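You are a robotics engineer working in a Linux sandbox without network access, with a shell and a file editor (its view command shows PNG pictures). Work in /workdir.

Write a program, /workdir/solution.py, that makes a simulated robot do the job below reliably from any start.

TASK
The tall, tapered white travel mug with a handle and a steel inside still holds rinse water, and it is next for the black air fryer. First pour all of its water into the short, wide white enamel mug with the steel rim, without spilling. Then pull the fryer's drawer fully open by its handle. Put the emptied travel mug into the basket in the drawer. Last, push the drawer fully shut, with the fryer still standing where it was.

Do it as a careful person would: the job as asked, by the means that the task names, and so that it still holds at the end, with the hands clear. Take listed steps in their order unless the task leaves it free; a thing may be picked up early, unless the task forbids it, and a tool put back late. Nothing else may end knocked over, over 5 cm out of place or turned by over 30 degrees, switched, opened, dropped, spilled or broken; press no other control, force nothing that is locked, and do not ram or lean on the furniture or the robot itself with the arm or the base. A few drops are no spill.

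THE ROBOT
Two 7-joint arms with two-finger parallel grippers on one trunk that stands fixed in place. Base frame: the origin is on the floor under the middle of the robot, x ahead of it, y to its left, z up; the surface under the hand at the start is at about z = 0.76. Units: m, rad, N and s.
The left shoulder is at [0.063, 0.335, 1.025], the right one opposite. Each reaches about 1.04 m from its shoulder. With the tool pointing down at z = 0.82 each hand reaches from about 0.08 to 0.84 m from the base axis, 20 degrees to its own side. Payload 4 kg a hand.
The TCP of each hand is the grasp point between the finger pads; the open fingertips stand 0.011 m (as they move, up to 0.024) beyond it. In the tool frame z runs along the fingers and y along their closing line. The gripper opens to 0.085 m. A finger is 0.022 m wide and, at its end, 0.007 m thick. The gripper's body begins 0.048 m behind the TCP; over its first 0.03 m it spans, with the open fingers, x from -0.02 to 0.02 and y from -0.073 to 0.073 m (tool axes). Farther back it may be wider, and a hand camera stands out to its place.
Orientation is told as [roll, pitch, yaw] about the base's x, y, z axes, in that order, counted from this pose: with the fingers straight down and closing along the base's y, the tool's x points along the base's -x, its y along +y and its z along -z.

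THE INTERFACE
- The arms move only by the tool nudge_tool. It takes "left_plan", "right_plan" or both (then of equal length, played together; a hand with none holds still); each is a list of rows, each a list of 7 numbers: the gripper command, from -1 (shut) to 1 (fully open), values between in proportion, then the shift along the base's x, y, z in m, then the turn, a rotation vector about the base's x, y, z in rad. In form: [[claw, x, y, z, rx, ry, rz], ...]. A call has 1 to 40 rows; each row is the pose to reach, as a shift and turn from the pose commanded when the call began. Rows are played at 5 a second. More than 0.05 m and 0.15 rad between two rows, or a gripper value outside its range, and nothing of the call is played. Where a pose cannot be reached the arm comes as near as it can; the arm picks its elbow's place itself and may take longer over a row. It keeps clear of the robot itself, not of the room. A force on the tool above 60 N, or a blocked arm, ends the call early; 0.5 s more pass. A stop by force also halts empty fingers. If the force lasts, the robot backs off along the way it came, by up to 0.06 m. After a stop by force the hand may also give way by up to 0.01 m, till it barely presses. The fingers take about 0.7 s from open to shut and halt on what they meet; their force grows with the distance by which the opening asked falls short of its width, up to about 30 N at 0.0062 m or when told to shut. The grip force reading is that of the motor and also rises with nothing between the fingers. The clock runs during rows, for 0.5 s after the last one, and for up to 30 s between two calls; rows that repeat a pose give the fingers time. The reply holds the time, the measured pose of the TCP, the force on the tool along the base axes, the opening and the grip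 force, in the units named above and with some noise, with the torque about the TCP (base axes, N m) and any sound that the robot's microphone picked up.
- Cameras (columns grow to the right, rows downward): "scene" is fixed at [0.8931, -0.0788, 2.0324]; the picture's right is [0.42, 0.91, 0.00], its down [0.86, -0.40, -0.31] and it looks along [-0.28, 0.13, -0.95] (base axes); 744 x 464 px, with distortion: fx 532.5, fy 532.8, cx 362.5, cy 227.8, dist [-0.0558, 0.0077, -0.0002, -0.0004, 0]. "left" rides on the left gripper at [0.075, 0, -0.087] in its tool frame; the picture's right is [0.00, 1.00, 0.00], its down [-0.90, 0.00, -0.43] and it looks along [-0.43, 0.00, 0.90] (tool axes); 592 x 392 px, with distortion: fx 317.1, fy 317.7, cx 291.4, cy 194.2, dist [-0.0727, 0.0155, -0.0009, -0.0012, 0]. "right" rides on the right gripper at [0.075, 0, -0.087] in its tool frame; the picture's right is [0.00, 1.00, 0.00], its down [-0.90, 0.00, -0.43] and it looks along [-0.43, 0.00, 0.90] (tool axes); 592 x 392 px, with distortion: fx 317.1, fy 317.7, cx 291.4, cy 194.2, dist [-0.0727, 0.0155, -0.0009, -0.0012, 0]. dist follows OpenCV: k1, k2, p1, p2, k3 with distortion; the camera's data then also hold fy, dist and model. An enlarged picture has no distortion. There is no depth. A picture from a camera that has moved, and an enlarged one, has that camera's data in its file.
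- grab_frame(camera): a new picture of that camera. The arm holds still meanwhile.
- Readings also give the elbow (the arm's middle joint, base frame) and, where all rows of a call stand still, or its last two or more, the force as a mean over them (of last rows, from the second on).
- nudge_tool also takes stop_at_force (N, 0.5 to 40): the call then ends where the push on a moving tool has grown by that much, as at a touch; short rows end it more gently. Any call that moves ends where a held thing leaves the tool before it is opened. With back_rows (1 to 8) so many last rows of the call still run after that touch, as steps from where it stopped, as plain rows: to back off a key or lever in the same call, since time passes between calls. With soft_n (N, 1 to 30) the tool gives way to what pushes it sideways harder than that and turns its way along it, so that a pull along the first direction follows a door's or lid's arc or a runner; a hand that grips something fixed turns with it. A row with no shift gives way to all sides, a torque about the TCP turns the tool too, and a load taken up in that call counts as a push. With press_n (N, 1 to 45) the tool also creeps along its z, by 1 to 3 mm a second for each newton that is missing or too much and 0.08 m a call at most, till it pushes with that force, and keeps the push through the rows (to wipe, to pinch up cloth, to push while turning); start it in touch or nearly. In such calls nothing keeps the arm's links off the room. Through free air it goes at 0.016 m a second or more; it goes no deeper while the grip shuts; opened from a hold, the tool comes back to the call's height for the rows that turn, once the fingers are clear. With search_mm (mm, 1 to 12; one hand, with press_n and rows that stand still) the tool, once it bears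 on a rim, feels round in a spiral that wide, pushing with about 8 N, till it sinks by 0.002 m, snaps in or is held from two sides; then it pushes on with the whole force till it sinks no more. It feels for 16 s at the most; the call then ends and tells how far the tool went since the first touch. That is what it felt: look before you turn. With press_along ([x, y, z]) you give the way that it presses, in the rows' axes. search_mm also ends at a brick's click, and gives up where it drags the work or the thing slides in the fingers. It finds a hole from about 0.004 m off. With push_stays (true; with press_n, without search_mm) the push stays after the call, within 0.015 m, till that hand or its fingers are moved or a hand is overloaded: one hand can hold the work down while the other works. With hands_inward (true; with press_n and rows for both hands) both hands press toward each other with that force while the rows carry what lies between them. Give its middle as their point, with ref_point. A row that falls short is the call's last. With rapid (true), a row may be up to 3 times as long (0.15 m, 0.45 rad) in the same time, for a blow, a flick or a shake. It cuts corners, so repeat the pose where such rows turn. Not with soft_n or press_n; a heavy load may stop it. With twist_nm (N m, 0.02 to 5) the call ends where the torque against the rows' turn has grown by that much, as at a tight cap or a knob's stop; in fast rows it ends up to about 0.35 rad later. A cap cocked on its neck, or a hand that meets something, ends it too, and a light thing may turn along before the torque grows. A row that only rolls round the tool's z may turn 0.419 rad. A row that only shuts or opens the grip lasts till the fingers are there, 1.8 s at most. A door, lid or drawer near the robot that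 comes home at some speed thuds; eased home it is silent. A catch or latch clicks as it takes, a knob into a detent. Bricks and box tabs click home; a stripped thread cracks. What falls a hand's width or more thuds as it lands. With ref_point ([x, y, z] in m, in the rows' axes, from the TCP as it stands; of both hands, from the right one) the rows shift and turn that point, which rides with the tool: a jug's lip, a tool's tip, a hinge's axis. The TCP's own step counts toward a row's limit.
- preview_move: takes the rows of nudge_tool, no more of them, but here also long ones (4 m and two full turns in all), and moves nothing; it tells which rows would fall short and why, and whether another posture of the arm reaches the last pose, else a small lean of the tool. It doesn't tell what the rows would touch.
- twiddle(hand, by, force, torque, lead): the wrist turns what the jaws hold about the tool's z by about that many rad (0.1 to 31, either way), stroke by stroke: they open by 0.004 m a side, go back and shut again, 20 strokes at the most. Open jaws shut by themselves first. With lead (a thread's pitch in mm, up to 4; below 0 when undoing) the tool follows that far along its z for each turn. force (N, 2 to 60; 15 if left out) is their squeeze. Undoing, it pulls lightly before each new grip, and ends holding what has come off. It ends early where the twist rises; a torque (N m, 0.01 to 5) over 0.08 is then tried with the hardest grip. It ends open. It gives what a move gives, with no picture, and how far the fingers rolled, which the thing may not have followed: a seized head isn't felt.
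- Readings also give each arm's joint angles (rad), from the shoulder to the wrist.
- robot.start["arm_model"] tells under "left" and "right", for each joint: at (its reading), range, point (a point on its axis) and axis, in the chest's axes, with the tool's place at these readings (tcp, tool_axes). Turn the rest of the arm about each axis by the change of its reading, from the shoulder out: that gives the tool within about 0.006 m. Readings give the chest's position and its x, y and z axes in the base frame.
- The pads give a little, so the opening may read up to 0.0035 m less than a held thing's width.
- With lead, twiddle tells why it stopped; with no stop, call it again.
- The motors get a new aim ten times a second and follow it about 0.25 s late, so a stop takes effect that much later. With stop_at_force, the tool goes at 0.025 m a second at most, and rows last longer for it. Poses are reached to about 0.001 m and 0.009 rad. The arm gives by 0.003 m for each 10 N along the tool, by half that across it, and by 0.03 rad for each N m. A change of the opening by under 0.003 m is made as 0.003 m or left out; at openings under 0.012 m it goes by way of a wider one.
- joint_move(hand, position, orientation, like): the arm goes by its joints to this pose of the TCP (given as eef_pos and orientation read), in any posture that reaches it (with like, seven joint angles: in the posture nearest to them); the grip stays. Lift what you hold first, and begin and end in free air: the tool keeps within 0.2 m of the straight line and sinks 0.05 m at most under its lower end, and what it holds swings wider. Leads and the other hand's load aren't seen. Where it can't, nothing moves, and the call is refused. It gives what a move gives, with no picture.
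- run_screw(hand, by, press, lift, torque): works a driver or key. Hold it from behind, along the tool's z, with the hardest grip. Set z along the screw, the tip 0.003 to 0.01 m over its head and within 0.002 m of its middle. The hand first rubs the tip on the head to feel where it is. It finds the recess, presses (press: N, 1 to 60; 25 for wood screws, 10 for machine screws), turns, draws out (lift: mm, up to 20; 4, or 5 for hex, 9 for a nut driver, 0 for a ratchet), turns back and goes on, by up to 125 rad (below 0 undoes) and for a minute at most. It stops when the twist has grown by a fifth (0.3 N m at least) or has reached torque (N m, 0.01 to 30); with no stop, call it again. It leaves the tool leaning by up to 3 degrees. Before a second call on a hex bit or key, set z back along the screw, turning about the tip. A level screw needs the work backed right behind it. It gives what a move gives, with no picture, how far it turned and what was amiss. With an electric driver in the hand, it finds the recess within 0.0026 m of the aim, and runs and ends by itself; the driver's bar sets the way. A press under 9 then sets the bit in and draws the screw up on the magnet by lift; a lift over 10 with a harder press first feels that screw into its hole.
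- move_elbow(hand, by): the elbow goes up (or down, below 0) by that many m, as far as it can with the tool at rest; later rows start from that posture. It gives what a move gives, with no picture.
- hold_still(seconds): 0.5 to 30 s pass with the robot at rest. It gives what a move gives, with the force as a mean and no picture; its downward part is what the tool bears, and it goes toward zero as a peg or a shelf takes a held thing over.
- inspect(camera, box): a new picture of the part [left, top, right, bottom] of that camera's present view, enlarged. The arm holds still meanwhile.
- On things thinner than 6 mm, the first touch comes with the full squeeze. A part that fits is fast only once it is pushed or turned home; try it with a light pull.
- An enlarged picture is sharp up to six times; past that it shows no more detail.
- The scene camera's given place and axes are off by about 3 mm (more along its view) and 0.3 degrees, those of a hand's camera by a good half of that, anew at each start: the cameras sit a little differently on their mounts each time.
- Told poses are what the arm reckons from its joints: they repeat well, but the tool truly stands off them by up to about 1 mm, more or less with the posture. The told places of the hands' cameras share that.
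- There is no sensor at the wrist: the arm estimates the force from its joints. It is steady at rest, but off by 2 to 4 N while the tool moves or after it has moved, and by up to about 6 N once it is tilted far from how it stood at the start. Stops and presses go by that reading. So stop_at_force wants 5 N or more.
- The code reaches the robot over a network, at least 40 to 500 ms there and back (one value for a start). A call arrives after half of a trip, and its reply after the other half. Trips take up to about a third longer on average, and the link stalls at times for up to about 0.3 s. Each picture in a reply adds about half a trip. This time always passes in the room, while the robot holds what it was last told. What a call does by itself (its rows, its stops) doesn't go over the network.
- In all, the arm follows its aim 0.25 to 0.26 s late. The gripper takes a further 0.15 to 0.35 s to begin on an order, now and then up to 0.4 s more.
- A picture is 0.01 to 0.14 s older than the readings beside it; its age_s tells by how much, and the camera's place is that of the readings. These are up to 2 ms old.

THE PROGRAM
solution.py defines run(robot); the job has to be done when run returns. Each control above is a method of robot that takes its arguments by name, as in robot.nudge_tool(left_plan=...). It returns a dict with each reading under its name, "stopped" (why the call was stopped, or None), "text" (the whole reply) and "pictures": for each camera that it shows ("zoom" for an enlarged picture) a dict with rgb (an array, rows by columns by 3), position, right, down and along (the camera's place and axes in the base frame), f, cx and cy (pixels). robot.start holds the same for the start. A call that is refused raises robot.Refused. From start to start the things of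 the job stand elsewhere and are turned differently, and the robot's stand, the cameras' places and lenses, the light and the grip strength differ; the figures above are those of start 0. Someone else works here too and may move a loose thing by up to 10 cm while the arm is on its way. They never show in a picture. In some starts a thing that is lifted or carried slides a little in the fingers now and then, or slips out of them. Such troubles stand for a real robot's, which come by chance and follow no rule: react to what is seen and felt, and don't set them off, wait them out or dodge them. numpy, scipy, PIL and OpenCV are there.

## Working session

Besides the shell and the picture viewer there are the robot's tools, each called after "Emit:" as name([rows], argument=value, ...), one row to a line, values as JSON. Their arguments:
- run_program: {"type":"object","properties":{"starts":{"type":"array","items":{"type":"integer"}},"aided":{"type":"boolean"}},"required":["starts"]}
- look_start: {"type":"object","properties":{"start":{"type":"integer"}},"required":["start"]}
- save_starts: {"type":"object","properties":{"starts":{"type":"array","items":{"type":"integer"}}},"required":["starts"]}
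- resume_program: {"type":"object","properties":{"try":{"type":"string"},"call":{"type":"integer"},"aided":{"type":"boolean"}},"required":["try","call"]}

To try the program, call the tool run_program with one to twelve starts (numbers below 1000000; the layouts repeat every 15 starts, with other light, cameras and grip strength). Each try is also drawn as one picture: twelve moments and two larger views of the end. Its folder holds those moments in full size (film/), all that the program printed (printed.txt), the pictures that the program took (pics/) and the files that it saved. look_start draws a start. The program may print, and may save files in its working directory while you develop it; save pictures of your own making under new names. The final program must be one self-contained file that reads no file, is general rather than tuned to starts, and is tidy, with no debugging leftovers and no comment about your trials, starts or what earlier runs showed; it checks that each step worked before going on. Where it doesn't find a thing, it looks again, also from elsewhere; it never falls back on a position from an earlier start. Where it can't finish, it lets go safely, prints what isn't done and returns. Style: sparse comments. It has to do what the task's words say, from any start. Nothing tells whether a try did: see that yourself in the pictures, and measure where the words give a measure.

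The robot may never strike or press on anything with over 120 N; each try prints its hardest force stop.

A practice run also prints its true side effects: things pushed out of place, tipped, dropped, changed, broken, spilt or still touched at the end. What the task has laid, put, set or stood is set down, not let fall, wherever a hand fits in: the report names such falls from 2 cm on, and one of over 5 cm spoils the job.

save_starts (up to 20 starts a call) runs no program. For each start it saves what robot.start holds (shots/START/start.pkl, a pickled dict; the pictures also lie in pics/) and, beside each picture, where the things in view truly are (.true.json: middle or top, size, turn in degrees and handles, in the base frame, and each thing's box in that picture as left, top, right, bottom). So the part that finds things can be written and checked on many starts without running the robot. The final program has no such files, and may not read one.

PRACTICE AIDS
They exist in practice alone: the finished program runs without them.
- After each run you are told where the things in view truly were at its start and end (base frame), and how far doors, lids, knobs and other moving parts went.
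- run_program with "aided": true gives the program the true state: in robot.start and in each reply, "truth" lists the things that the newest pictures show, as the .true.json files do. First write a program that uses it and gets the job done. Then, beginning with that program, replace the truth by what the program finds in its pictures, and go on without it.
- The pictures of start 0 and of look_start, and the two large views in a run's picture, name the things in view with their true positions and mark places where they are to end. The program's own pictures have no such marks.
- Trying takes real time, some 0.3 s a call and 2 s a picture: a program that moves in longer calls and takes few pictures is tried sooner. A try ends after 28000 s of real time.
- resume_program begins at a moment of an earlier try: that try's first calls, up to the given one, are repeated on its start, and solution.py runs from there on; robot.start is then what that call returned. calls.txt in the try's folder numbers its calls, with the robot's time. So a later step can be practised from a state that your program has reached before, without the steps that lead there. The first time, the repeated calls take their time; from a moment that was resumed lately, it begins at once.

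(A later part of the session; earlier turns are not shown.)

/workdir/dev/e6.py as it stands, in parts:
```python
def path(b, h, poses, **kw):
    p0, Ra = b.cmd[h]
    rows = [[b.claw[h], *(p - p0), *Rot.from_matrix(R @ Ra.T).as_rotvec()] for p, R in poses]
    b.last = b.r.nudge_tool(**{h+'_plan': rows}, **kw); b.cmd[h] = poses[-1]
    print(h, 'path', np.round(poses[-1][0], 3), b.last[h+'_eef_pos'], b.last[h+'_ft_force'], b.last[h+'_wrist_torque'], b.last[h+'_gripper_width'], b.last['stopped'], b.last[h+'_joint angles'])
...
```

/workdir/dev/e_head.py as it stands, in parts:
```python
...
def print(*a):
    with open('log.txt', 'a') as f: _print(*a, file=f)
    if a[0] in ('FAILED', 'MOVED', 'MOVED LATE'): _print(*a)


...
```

```bash
cd /workdir; python3 - <<'E'
import glob,re
m={'grab_frame':'g','inspect':'i','joint_move':'J','nudge_tool':'n','hold_still':'H'}
for d in sorted(glob.glob('runs/03[67]_*')):
    s=''.join(m.get(l.split()[-1],'?') for l in open(d+'/calls.txt'))
    print(d[-4:], re.sub('J+','J',s))
E
python3 - <<'E'
from PIL import Image, ImageDraw
d='/workdir/runs/037_start3013/pics/'
names=['028_right','032_right','035_right','039_right','046_right','055_right','059_right','062_right','066_right']
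W,H=444,294
im=Image.new('RGB',(W*3,H*3))
for k,n in enumerate(names):
    a=Image.open(d+n+'.png').convert('RGB').resize((W,H)); ImageDraw.Draw(a).text((4,4),n,fill=(255,255,0)); im.paste(a,(k%3*W,k//3*H))
im.save('/tmp/regrasp3013.png')
E
```

```text
3000 gggigiiigiiJnJgingingnngngngginginnHnggnnnnnnnginJngnnnnnnnJgingingnngngngnnnnnJgJnnnnnnngn
3001 gggigiiJnJgingingnngngngginginnHnggJnnnnnnnginJngnnnnnnnJgingingnngngngnnnnnJgJnnnnnnngn
3002 gggigiiJnJgingingnngngngginginnHnggnnnnnnnginJngnnnnnnnJgingingnngngngnnnnnJgJnnnnnnngn
3003 gggigiiJnJgingingnngngJngginginnHnggnnnnnnnnginJngnnnnnnnJgingiiinnginJgingingnngngngnnnnnJgJnnnnnnngn
3004 gggigiiJnJgingingnngngJnngginginnHnggnnnnnnnginJngnnnnnnnJgingingnngngngnnnnnJgJnnnnnnngn
3005 gggigiiJnJgingingnngngngginginnHnggJnnnnnnnginJngnnnnnnnJgingingnngngngnnnnnJgJnnnnnnngn
3006 gggigiiigiiJnJgingingnngngnngginginnHnggnnnnnnnginJngnnnnnnnJgingingnngngngnnnnnJgJnnnnnnngn
3007 gggigiiigiiJnJgingingnngngngginginnHnggJnnnnnnnnginJngnnnnnnnJgingingnngngnngnnnnnJgJnnnnnnngn
3008 gggigiiiJnJgingingnngngJngginginnHnggnnnnnnnginJngnnnnnnnJgingingnngngngnnnnnJgJnnnnnnngn
3009 gggigiiJnJgingingnngngnngginginnHnggnnnnnnnginJngnnnnnnnJgingingnngngngnnnnnJgJnnnnnnngn
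3010 gggigiiJnJgingingnngngngginginnHnggnnnnnnnginJngnnnnnnnJgingingnngngnngnnnnnJgJnnnnnnngn
3011 gggigiiJnJgingingnngngngginginnHnggnnnnnnnginJngnnnnnnnJgingingnngngngnnnnnJgJnnnnnnngn
3012 gggigiiJnJgingingnngngnngginginnHnggJnnnnnnnginJngnnnnnnnJgingingnngngngnnnnnJgJnnnnnnngn
3013 gggigiiigiiJnJgingingnngnnnnngiJnJgingingnngngJnggingiinnHnggnnnnnnnginJngnnnnnnnJgingingnngngngnnnnnJgJnnnnnnngn
3014 gggigiiJnJgingingnngngJngginginnHnggJnnnnnnnginJngnnnnnnnJgingingnngngngnnnnnJgJnnnnnnngn
```

View /tmp/regrasp3013.png

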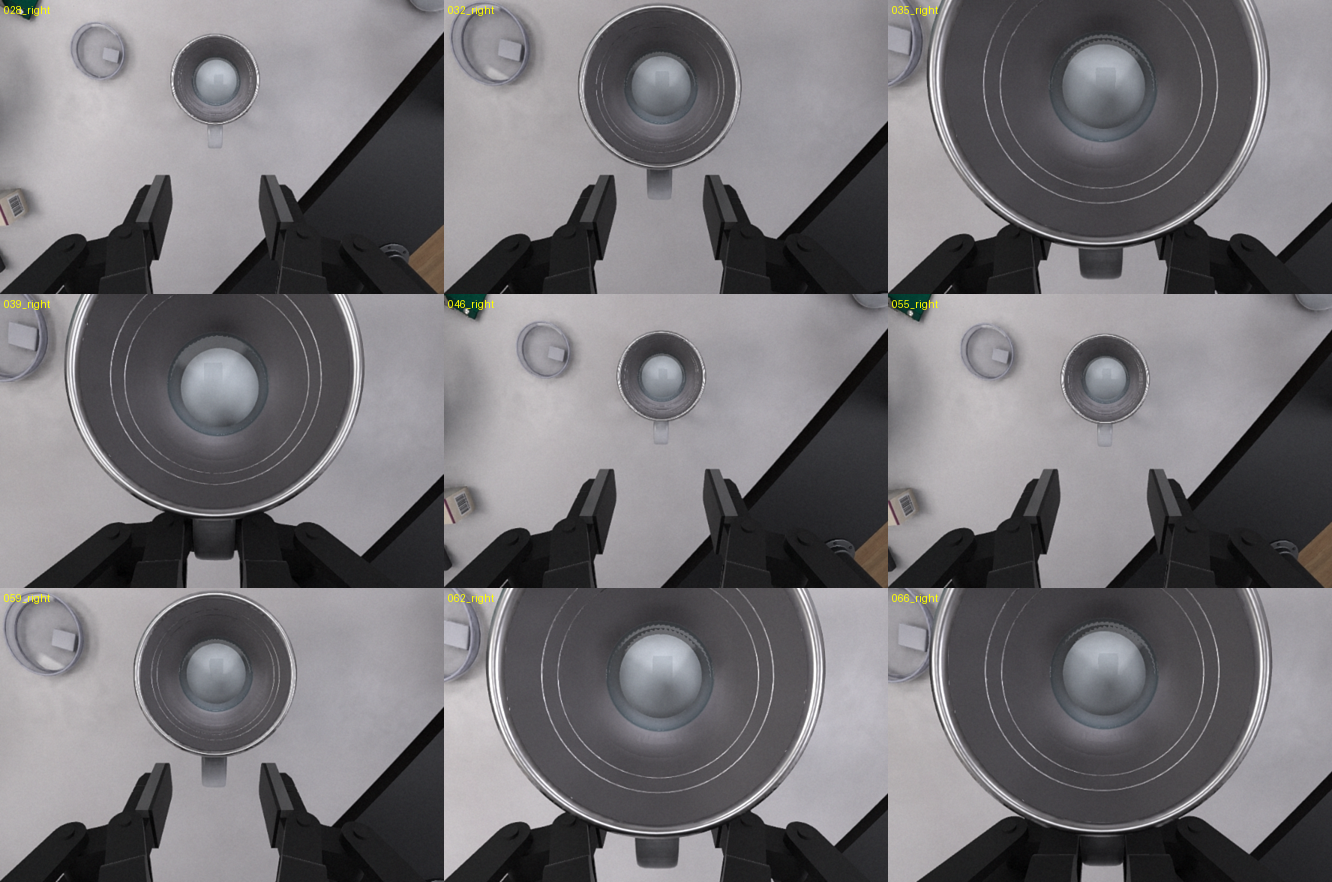

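```bash
cd /workdir; ls runs/036_start3003/pics | grep png | tr '\n' ' '; python3 - <<'E'
from PIL import Image, ImageDraw
import glob, json, os, numpy as np
# the mug seen from above by the left hand before loading; the cup in the scene picture before and after the pour
tiles=[]
for d in sorted(glob.glob('/workdir/runs/03[67]_*')):
    L=sorted(glob.glob(d+'/pics/*_left.png'))
    a=Image.open(L[-4]).convert('RGB').crop((146,0,446,300)).resize((250,250))
    ImageDraw.Draw(a).text((4,4),d[-4:]+' '+os.path.basename(L[-4]),fill=(255,255,0)); tiles.append(a)
im=Image.new('RGB',(1250,750))
for k,a in enumerate(tiles): im.paste(a,(k%5*250,k//5*250))
im.save('/tmp/empty15.png')
d='/workdir/runs/036_start3003/pics/'
L=sorted(glob.glob(d+'*_left.png'))[-10:-1]
W,H=444,294
im=Image.new('RGB',(W*3,H*3))
for k,n in enumerate(L):
    a=Image.open(n).convert('RGB').resize((W,H)); ImageDraw.Draw(a).text((4,4),os.path.basename(n),fill=(255,255,0)); im.paste(a,(k%3*W,k//3*H))
im.save('/tmp/regrasp3003.png')
E
```

```text
000_left.png 000_right.png 000_scene.png 001_scene.png 002_scene.png 003_left.png 004_zoom.png 005_left.png 006_zoom.png 007_zoom.png 031_left.png 032_zoom.png 035_left.png 036_zoom.png 038_left.png 042_left.png 044_left.png 050_left.png 051_right.png 052_zoom.png 054_right.png 055_zoom.png 062_left.png 064_scene.png 076_left.png 077_zoom.png 091_right.png 111_left.png 112_zoom.png 115_left.png 116_zoom.png 117_zoom.png 118_zoom.png 121_left.png 122_zoom.png 127_left.png 128_zoom.png 130_left.png 131_zoom.png 134_left.png 137_left.png 139_left.png 142_left.png 151_left.png 162_right.png 
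```

View /tmp/empty15.png

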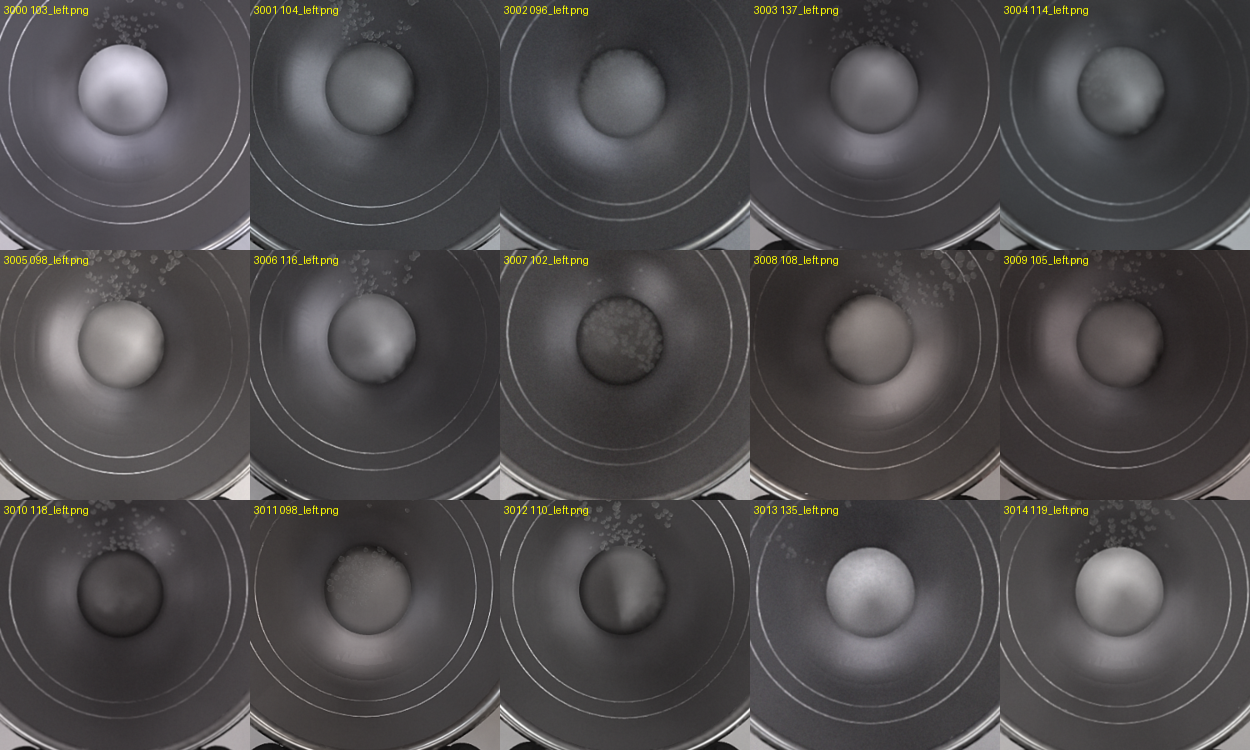

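View /tmp/regrasp3003.png

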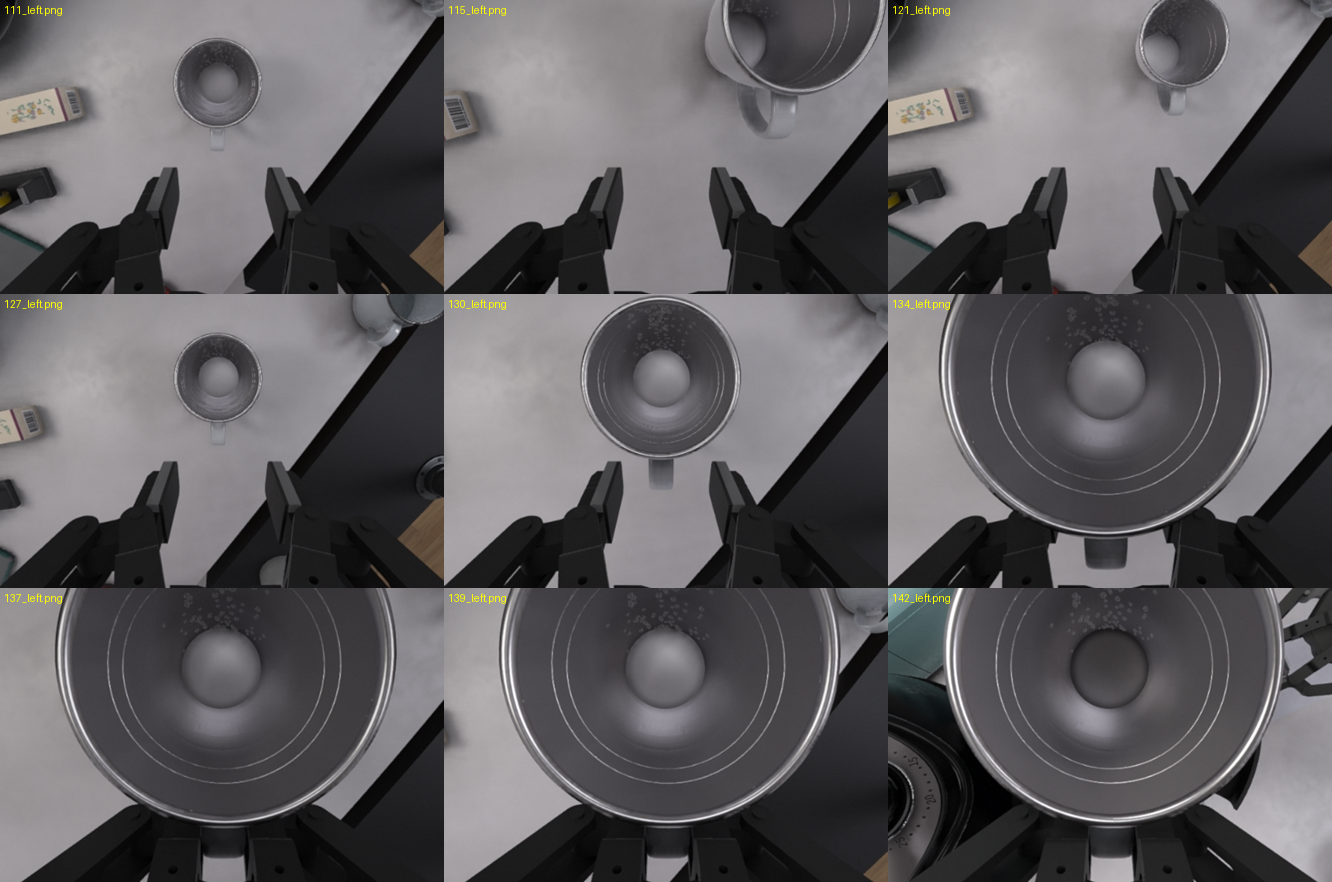

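```bash
cd /workdir; sed -n 520,820p solution.py; grep -nE "open\(|pickle|truth|imwrite|\.save\(|start[0-9]" solution.py; cmp solution.py runs/037_start3014/solution.py && echo same
```

```text
    while room.max() > 0.085 and len(spots) < 4:
        spots.append(grid[room.argmax()])
        room[dist(grid, spots[-1]) < 0.1] = 0
    return np.reshape(spots, (-1, 3))


def light_share(view, place, radius):
    grid = level_grid(place[:2] - radius, place[:2] + radius, 0.003, place[2])
    return np.mean(view.read(grid[dist(grid, place) < radius], 0.002) > np.percentile(view.grey, 90) - 0.8)


def within_reach(places):
    return (places[..., 0] > 0.17) & (dist(places[..., :2], 0) < REACH)


def edge_field(view, grid):
    """The edges' directions as doubled angles, near 1 in size where they are clear."""
    dx, dy = np.gradient(view.read(grid, 0.001))
    slope = np.nan_to_num(dx + 1j * dy)
    return slope ** 2 / (np.abs(slope) ** 2 + 0.04 ** 2)


def best_peaks(score, valid, count):
    peaks = np.argwhere((score == ndimage.maximum_filter(score, 21)) & valid)
    return tuple(peaks[np.argsort(-score[tuple(peaks.T)])[:count]].T)


def ring_guesses(view, z, radius):
    """Places at height z round which the picture shows a ring of that radius, best first."""
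    grid = level_grid([0.05, -REACH], [REACH + 0.05, REACH], 0.002, z)
    offset = np.add.outer(np.arange(-25, 26), 1j * np.arange(-25, 26)) * 0.002
    band = np.exp(-0.5 * ((np.abs(offset) - radius) / 0.0018) ** 2)
    score = signal.fftconvolve(edge_field(view, grid), band * np.exp(-2j * np.angle(offset)) / band.sum(), "same").real
    return grid[best_peaks(score, (score > 0.2) & within_reach(grid), 3)]


def outline(eye, place, yaw):
    """Points on the two flanks and the two ends of a fallen mug as the eye sees it, and the outward ways there."""
    foot, R = toppled(place, yaw)
    axis = R[..., None, :, 2]
    sight = unit(eye - foot[..., None, :] - MUG_HEIGHT / 2 * axis)
    side = unit(np.cross(axis, sight))
    front, along = np.cross(side, axis), np.cross(sight, side)
    flank, arc = np.linspace(0.006, 0.118, 16)[:, None], rad(np.linspace(35, 145, 16))[:, None]
    places, ways = [], []
    for sign, end in ((-1, 0.001), (1, 0.122)):
        bulge = -sign * np.sign(((eye - foot)[..., None, :] * axis).sum(-1, keepdims=True) - end) * front
        places += [flank * axis + sign * np.interp(flank, *WALL) * side,
                   end * axis + np.interp(end, *WALL) * (np.cos(arc) * side + np.sin(arc) * bulge)]
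        ways += [sign * side + 0 * flank, sign * along + 0 * arc]
    return foot[..., None, None, :] + np.stack(places, -3), np.stack(ways, -3)


def fallen_guesses(view, near):
    """Poses (x, y, z, yaw) near a place at which the picture may show the fallen mug, best first."""
    grid = level_grid(near[:2] - 0.45, near[:2] + 0.45, 0.002, TABLE + 0.04)
    edges, yaws, scores = edge_field(view, grid), rad(np.arange(0, 360, 6)), []
    for yaw in yaws:
        places, ways = outline(1e3 * UP, -MUG_HEIGHT / 2 * heading(yaw), yaw)
        kernel = np.zeros((91, 91), complex)
        np.add.at(kernel, tuple(np.round(45 - places[..., :2] / 0.002).astype(int).T), np.exp(-2j * bearing(ways)).T)
        scores.append(signal.fftconvolve(edges, ndimage.gaussian_filter(kernel, 1.2), "same").real)
    best = best_peaks(np.max(scores, 0), (dist(grid[..., :2], near[:2]) < 0.38) & within_reach(grid), 10)
    yaws = yaws[np.argmax(scores, 0)[best]]
    return np.column_stack([grid[best] - 0.04 * UP - MUG_HEIGHT / 2 * heading(yaws), yaws])


def fit_fallen(view, pose):
    """The fallen mug's pose near a guess, or None where no white body with a clear outline is there."""
    moves = np.array(list(itertools.product(range(-3, 4), range(-3, 4), [0], range(-3, 4))))
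    blueness = np.log(view.rgb + 15) @ np.float32([-1, -1, 2])
    for step in (0.003, 0.002, 0.001, 0.0005):
        poses = pose + step * moves * [1, 1, 0, 12]
        poses[:, :3] += MUG_HEIGHT / 2 * (heading(pose[3]) - heading(poses[:, 3]))
        places, ways = outline(view.eye, poses[:, :3], poses[:, 3])
        across = places + np.multiply.outer(max(step, 0.0012) * np.array([-3, -1, 1, 3]), ways)
        slopes = np.nan_to_num(np.diff([view.read(across, step / 3), view.read(across, 0.001, blueness)], axis=1))
        inner, edge, outer = (ndimage.uniform_filter1d(slopes, 5, axis=4) ** 2).sum(0)
        busy = ndimage.uniform_filter1d((slopes[:, 1] ** 2).sum(0), 5, axis=2) + 3 * np.minimum(inner, outer)
        clear = (edge / (busy + 0.02 ** 2)).mean(2)
        best = np.sqrt(clear).sum(1).argmax()
        pose = poses[best]
    inside = view.read(np.linspace(places[best, 0], places[best, 2], 5)[1:-1], 0.002)
    white = inside.min() > np.percentile(view.grey, 90) - 0.9
    return pose if white and clear[best].prod() > 0.55 ** 4 else None


def fit_rim(view, place, size, R=np.eye(3), reach=0.009):
    """Fits a steel rim near `place`, square to R's z axis.

    Gives its middle in that plane, how far beyond the plane its size puts it, the share of it
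    that was seen, and how much brighter it is than the wall inside it."""
    rays = heading(np.arange(120) * np.pi / 60) @ R.T
    radius = size
    for span in (reach, 0.005, 0.003):
        radii = radius + np.arange(-span, span, 0.0002)
        slope = np.abs(np.gradient(view.read(place + rays[:, None] * radii[:, None], 0.0002), axis=1))
        ridge = ndimage.gaussian_filter1d(np.nan_to_num(slope / (slope + 0.03)), 5, axis=1, mode="constant")
        found, sharp = radii[ridge.argmax(1)], ridge.max(1) > 0.2
        if sharp.sum() < 30:
            return None
        A, r = np.column_stack([rays @ R[:, :2], np.ones(120)])[sharp], found[sharp]
        triples = np.random.default_rng(0).integers(len(r), size=(200, 3))
        fits = apply(np.linalg.pinv(A[triples]), r[triples])
        fit = fits[np.minimum(np.abs(fits @ A.T - r), 0.0012).sum(1).argmin()]
        for _ in range(2):
            good = np.abs(A @ fit - r) < 0.0012
            fit = np.linalg.lstsq(A[good], r[good], rcond=None)[0]
        place, radius = place + R[:, :2] @ fit[:2], fit[2]
        if abs(radius / size - 1) > 0.3:
            return None
    bands = view.read(place + rays[sharp][good][:, None] * (radius - np.array([[0.007], [0.0015], [0.0]])), 0.0007)
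    inside, *rim = np.median(np.nan_to_num(bands), 0)
    beyond = (size / radius - 1) * ((view.eye - place) @ R[:, 2])
    return dict(place=place, beyond=beyond, share=good.sum() / 120, shine=max(rim) - inside)


def handle_scores(view, mug, yaws):
    """How well the picture shows a white strap with two straight edges, for each yaw of the mug."""
    out = np.arange(0.047, 0.0725, 0.001)
    across = STRAP_HALF_WIDTH + np.arange(-0.0024, 0.002, 0.0004)
    x, side, y = np.meshgrid(out, [-1, 1], across)
    local = np.stack([-x, side * y, np.interp(x, *STRAP_TOP)], -1)
    grey = view.read(mug + apply(about(UP, yaws)[:, None, None, None], local), 0.0003)
    lengthwise, crosswise = np.nan_to_num(np.gradient(grey, 1, 0.4, axis=(2, 3)))
    steady = ndimage.uniform_filter1d(crosswise, 9, axis=2) ** 2
    busy = ndimage.uniform_filter(crosswise ** 2 + 3 * lengthwise ** 2, (1, 1, 9, 3))
    edges = (steady / (np.maximum(busy, steady) + 0.02 ** 2)).max(3)
    white = np.nan_to_num(grey[..., :1]).min(1) - np.percentile(view.grey, 90) + 0.8
    return (edges * np.clip(white / 0.3, 0, 1).transpose(0, 2, 1)).mean(2).min(1)


def find_button(view):
    """The middle of the small red patch on black at the button's height, or None."""
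    grid = level_grid([0.3, -0.7], [1.1, 0.7], 0.001, TABLE + BUTTON_HEIGHT)
    red, green, blue = np.moveaxis(view.rgb + 15, 2, 0)
    redness = np.nan_to_num(view.read(grid, 0.0005, (red - np.maximum(green, blue)) / red * (red > 80)))
    grey = view.read(grid, 0.001)
    labels, _ = ndimage.label(redness > 0.3)
    best, least = None, 0.0
    for label, part in enumerate(ndimage.find_objects(labels), 1):
        patch = labels[part] == label
        if 150 < patch.sum() < 700:
            place = grid[part][patch].mean(0)
            around = view.read(place + 0.024 * heading(np.arange(40) * np.pi / 20), 0.001)
            darkness = np.percentile(np.nan_to_num(around, nan=9), 40) - np.nanpercentile(grey[::9, ::9], 80)
            if darkness < min(least, -0.7):
                best, least = place, darkness
    return best


def fryer_axis(view, button):
    """The way out of the drawer, from the two dark dials in line with the button, and how clear they are."""
    yaws = rad(np.arange(0, 360, 0.25))
    ring = heading(np.arange(36) * np.pi / 18)
    local = np.array([[[out, 0, z - BUTTON_HEIGHT] + (DIAL_RADIUS + d) * ring @ about([0, 1, 0], slope).T
                       for out, z, slope in DIALS] for d in (-0.002, 0.002)])
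    grey = view.read(button + apply(about(UP, yaws)[:, None, None, None], local), 0.0012)
    score = np.nan_to_num(np.tanh(grey[:, 1] - grey[:, 0])).mean((1, 2))
    return heading(yaws[score.argmax()]), score.max()


def water_tint(view, mug, R):
    """How much greener the mug's bottom is than its steel wall; water tints it teal."""
    red, green, _ = np.moveaxis(np.log(view.rgb + 15), 2, 0)
    ring = heading(np.arange(60) * np.pi / 30)
    bottom, wall = (np.nanmedian(view.read(mug + (radius * ring - depth * UP) @ R.T, 0.002, green - red))
                    for radius, depth in ((0.02, 0.115), (0.037, 0.045)))
    return bottom - wall


# ---------------------------------------------------------------- the robot

class Body:
    """The robot's controls in absolute poses."""

    def __init__(self, robot):
        self.robot, self.now = robot, robot.start
        chest = np.array(robot.start["chest position"])
        self.arms = {hand: Arm(model, chest) for hand, model in robot.start["arm_model"].items()}
        self.claw = dict.fromkeys(OTHER, 1.0)
        self.mount = {hand: mount_error(View(robot.start["pictures"][hand]), self.pose(hand)) for hand in OTHER}

    def pose(self, hand):
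        turn = Rotation.from_euler("xyz", self.now[hand + "_orientation"]).as_matrix()
        return np.array(self.now[hand + "_eef_pos"]), turn @ TOOL_DOWN

    def joints(self, hand):
        return np.array(self.now[hand + "_joint angles"])

    def opening(self, hand):
        return self.now[hand + "_gripper_width"]

    def placed(self, camera, picture):
        view = View(picture)
        if camera in self.mount:
            view.eye += self.pose(camera)[1] @ self.mount[camera]
        return view

    def view(self, camera):
        return self.placed(camera, self.robot.grab_frame(camera=camera)["pictures"][camera])

    def zoom(self, camera, box):
        try:
            return self.placed(camera, self.robot.inspect(camera=camera, box=box)["pictures"]["zoom"])
        except self.robot.Refused:
            return None

    def rows(self, hand, poses):
        p0, R0 = self.pose(hand)
        rows = [[self.claw[hand], *map(float, p - p0), *map(float, turn_between(R0, R))] for p, R in poses]
        return {hand + "_plan": rows}

    def play(self, hand, poses, **options):
        """Moves through the poses; False where the move was stopped or fell short."""
        dense = []
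        for pose in poses:
            dense += between(dense[-1] if dense else self.pose(hand), pose, 0.045, 0.13)
        while dense:
            spins = np.cumsum([0.0] + [np.linalg.norm(turn_between(a[1], b[1])) for a, b in zip(dense, dense[1:])])
            count = min(40, int(np.searchsorted(spins, 2.4)))
            part, dense = dense[:count], dense[count:]
            self.now = self.robot.nudge_tool(**self.rows(hand, part), **options)
            if self.claw[hand] == -1 and (self.opening(hand) < 0.004 or "left the tool" in self.now["text"]):
                raise Slipped(f"the {hand} hand lost its hold")
            if self.now["stopped"] or "out of reach" in self.now["text"]:
                return False
        return True

    def line(self, hand, pose, step=0.025, **options):
        return self.play(hand, between(self.pose(hand), pose, step, 0.08), **options)

    def shift(self, hand, by, step=0.025, **options):
        p, R = self.pose(hand)
        return self.line(hand, (p + by, R), step, **options)

    def grip(self, hand, opening, **options):
        self.claw[hand] = 2 * opening / WIDE - 1
        self.now = self.robot.nudge_tool(**self.rows(hand, [self.pose(hand)]), **options)

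    def wait(self, seconds):
        self.now = self.robot.hold_still(seconds=seconds)

    def jump(self, hand, q):
        p, R = (x[0] for x in self.arms[hand].forward(q[None])[:2])
        angles = Rotation.from_matrix(R @ TOOL_DOWN).as_euler("xyz")
        try:
            self.now = self.robot.joint_move(hand=hand, position=p.tolist(), orientation=angles.tolist(),
                                             like=q.tolist())
        except self.robot.Refused:
            return False
        return not self.now["stopped"]

    def route(self, hand, goal, others, fryer, seed):
        """Postures on a free way to the goal by one waypoint, or None."""
        arm, start, random = self.arms[hand], self.joints(hand), np.random.default_rng(seed)
        spread = np.linspace(0.3 * (seed > 0), 1.2, 300)[:, None]
        vias = np.clip((start + goal) / 2 + spread * random.normal(size=(300, 7)), *arm.range.T)[:, None]
        t = np.linspace(0, 1, 13)[:, None]
        ways = np.concatenate([start + t * (vias - start), vias + t[1:] * (goal - vias)], 1)
        q = ways.reshape(-1, 7)
        over = (arm.body(q)[:, 8:, 2].min(1) - TABLE - 0.25) / 0.04
        room = np.stack([clearance(arm, q, np.vstack([POLE, others]), fryer), over], 1).reshape(300, -1, 2)
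        wanted = np.minimum(0.4, np.linspace(room[0, 0], room[0, -1], 25)) - 0.1
        length = np.linalg.norm(np.diff(ways, axis=1) * [1, 1, 0.7, 1, 0.5, 0.5, 0.3], axis=2).sum(1)
        length[(room < wanted).any((1, 2))] = np.inf
        return ways[length.argmin()] if np.isfinite(length.min()) else None

    def travel(self, hand, goal, others, fryer):
        """Takes the empty hand to a posture; False where no way is found."""
        for seed in range(4):
            if np.abs(goal - self.joints(hand)).max() < 0.05:
                return True
            way = self.route(hand, goal, others, fryer, seed)
            if way is not None:
                stops = way[3::3] if np.abs(np.diff(way, axis=0)).max() > 0.1 else way[12::12]
                if all(self.jump(hand, q) for q in stops):
                    return True
        return False


# ---------------------------------------------------------------- the job

LOOKOUTS = np.array([[0.4, 0.0, 0.0], [0.4, -0.3, 0.0], [0.4, 0.3, 0.0], [0.7, -0.2, 0.0], [0.7, 0.2, 0.0]])
ROUND_ABOUT = np.vstack([0.16 * heading(rad(range(0, 360, 60))), 0.28 * heading(rad(range(30, 360, 60)))])
ASIDE = {"left": np.array([0.45, 0.5, TABLE]), "right": np.array([0.45, -0.5, TABLE])}
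TRIES = 7


class Job:
    def __init__(self, robot):
        self.body = Body(robot)
        self.mug = self.yaw = self.cup = self.button = self.out = self.home = self.fallen = None
        self.bare = np.zeros(TABLE_GRID.shape[:2], bool)
        self.fryer = np.full(3, np.inf)
        self.holder = None
        self.shut = None  # while the right hand is at the drawer: its place with the drawer shut
        self.emptied = self.loaded = self.cup_hidden = False

    def busy(self, hand):
        return hand == self.holder or hand == "right" and self.shut is not None
same
```

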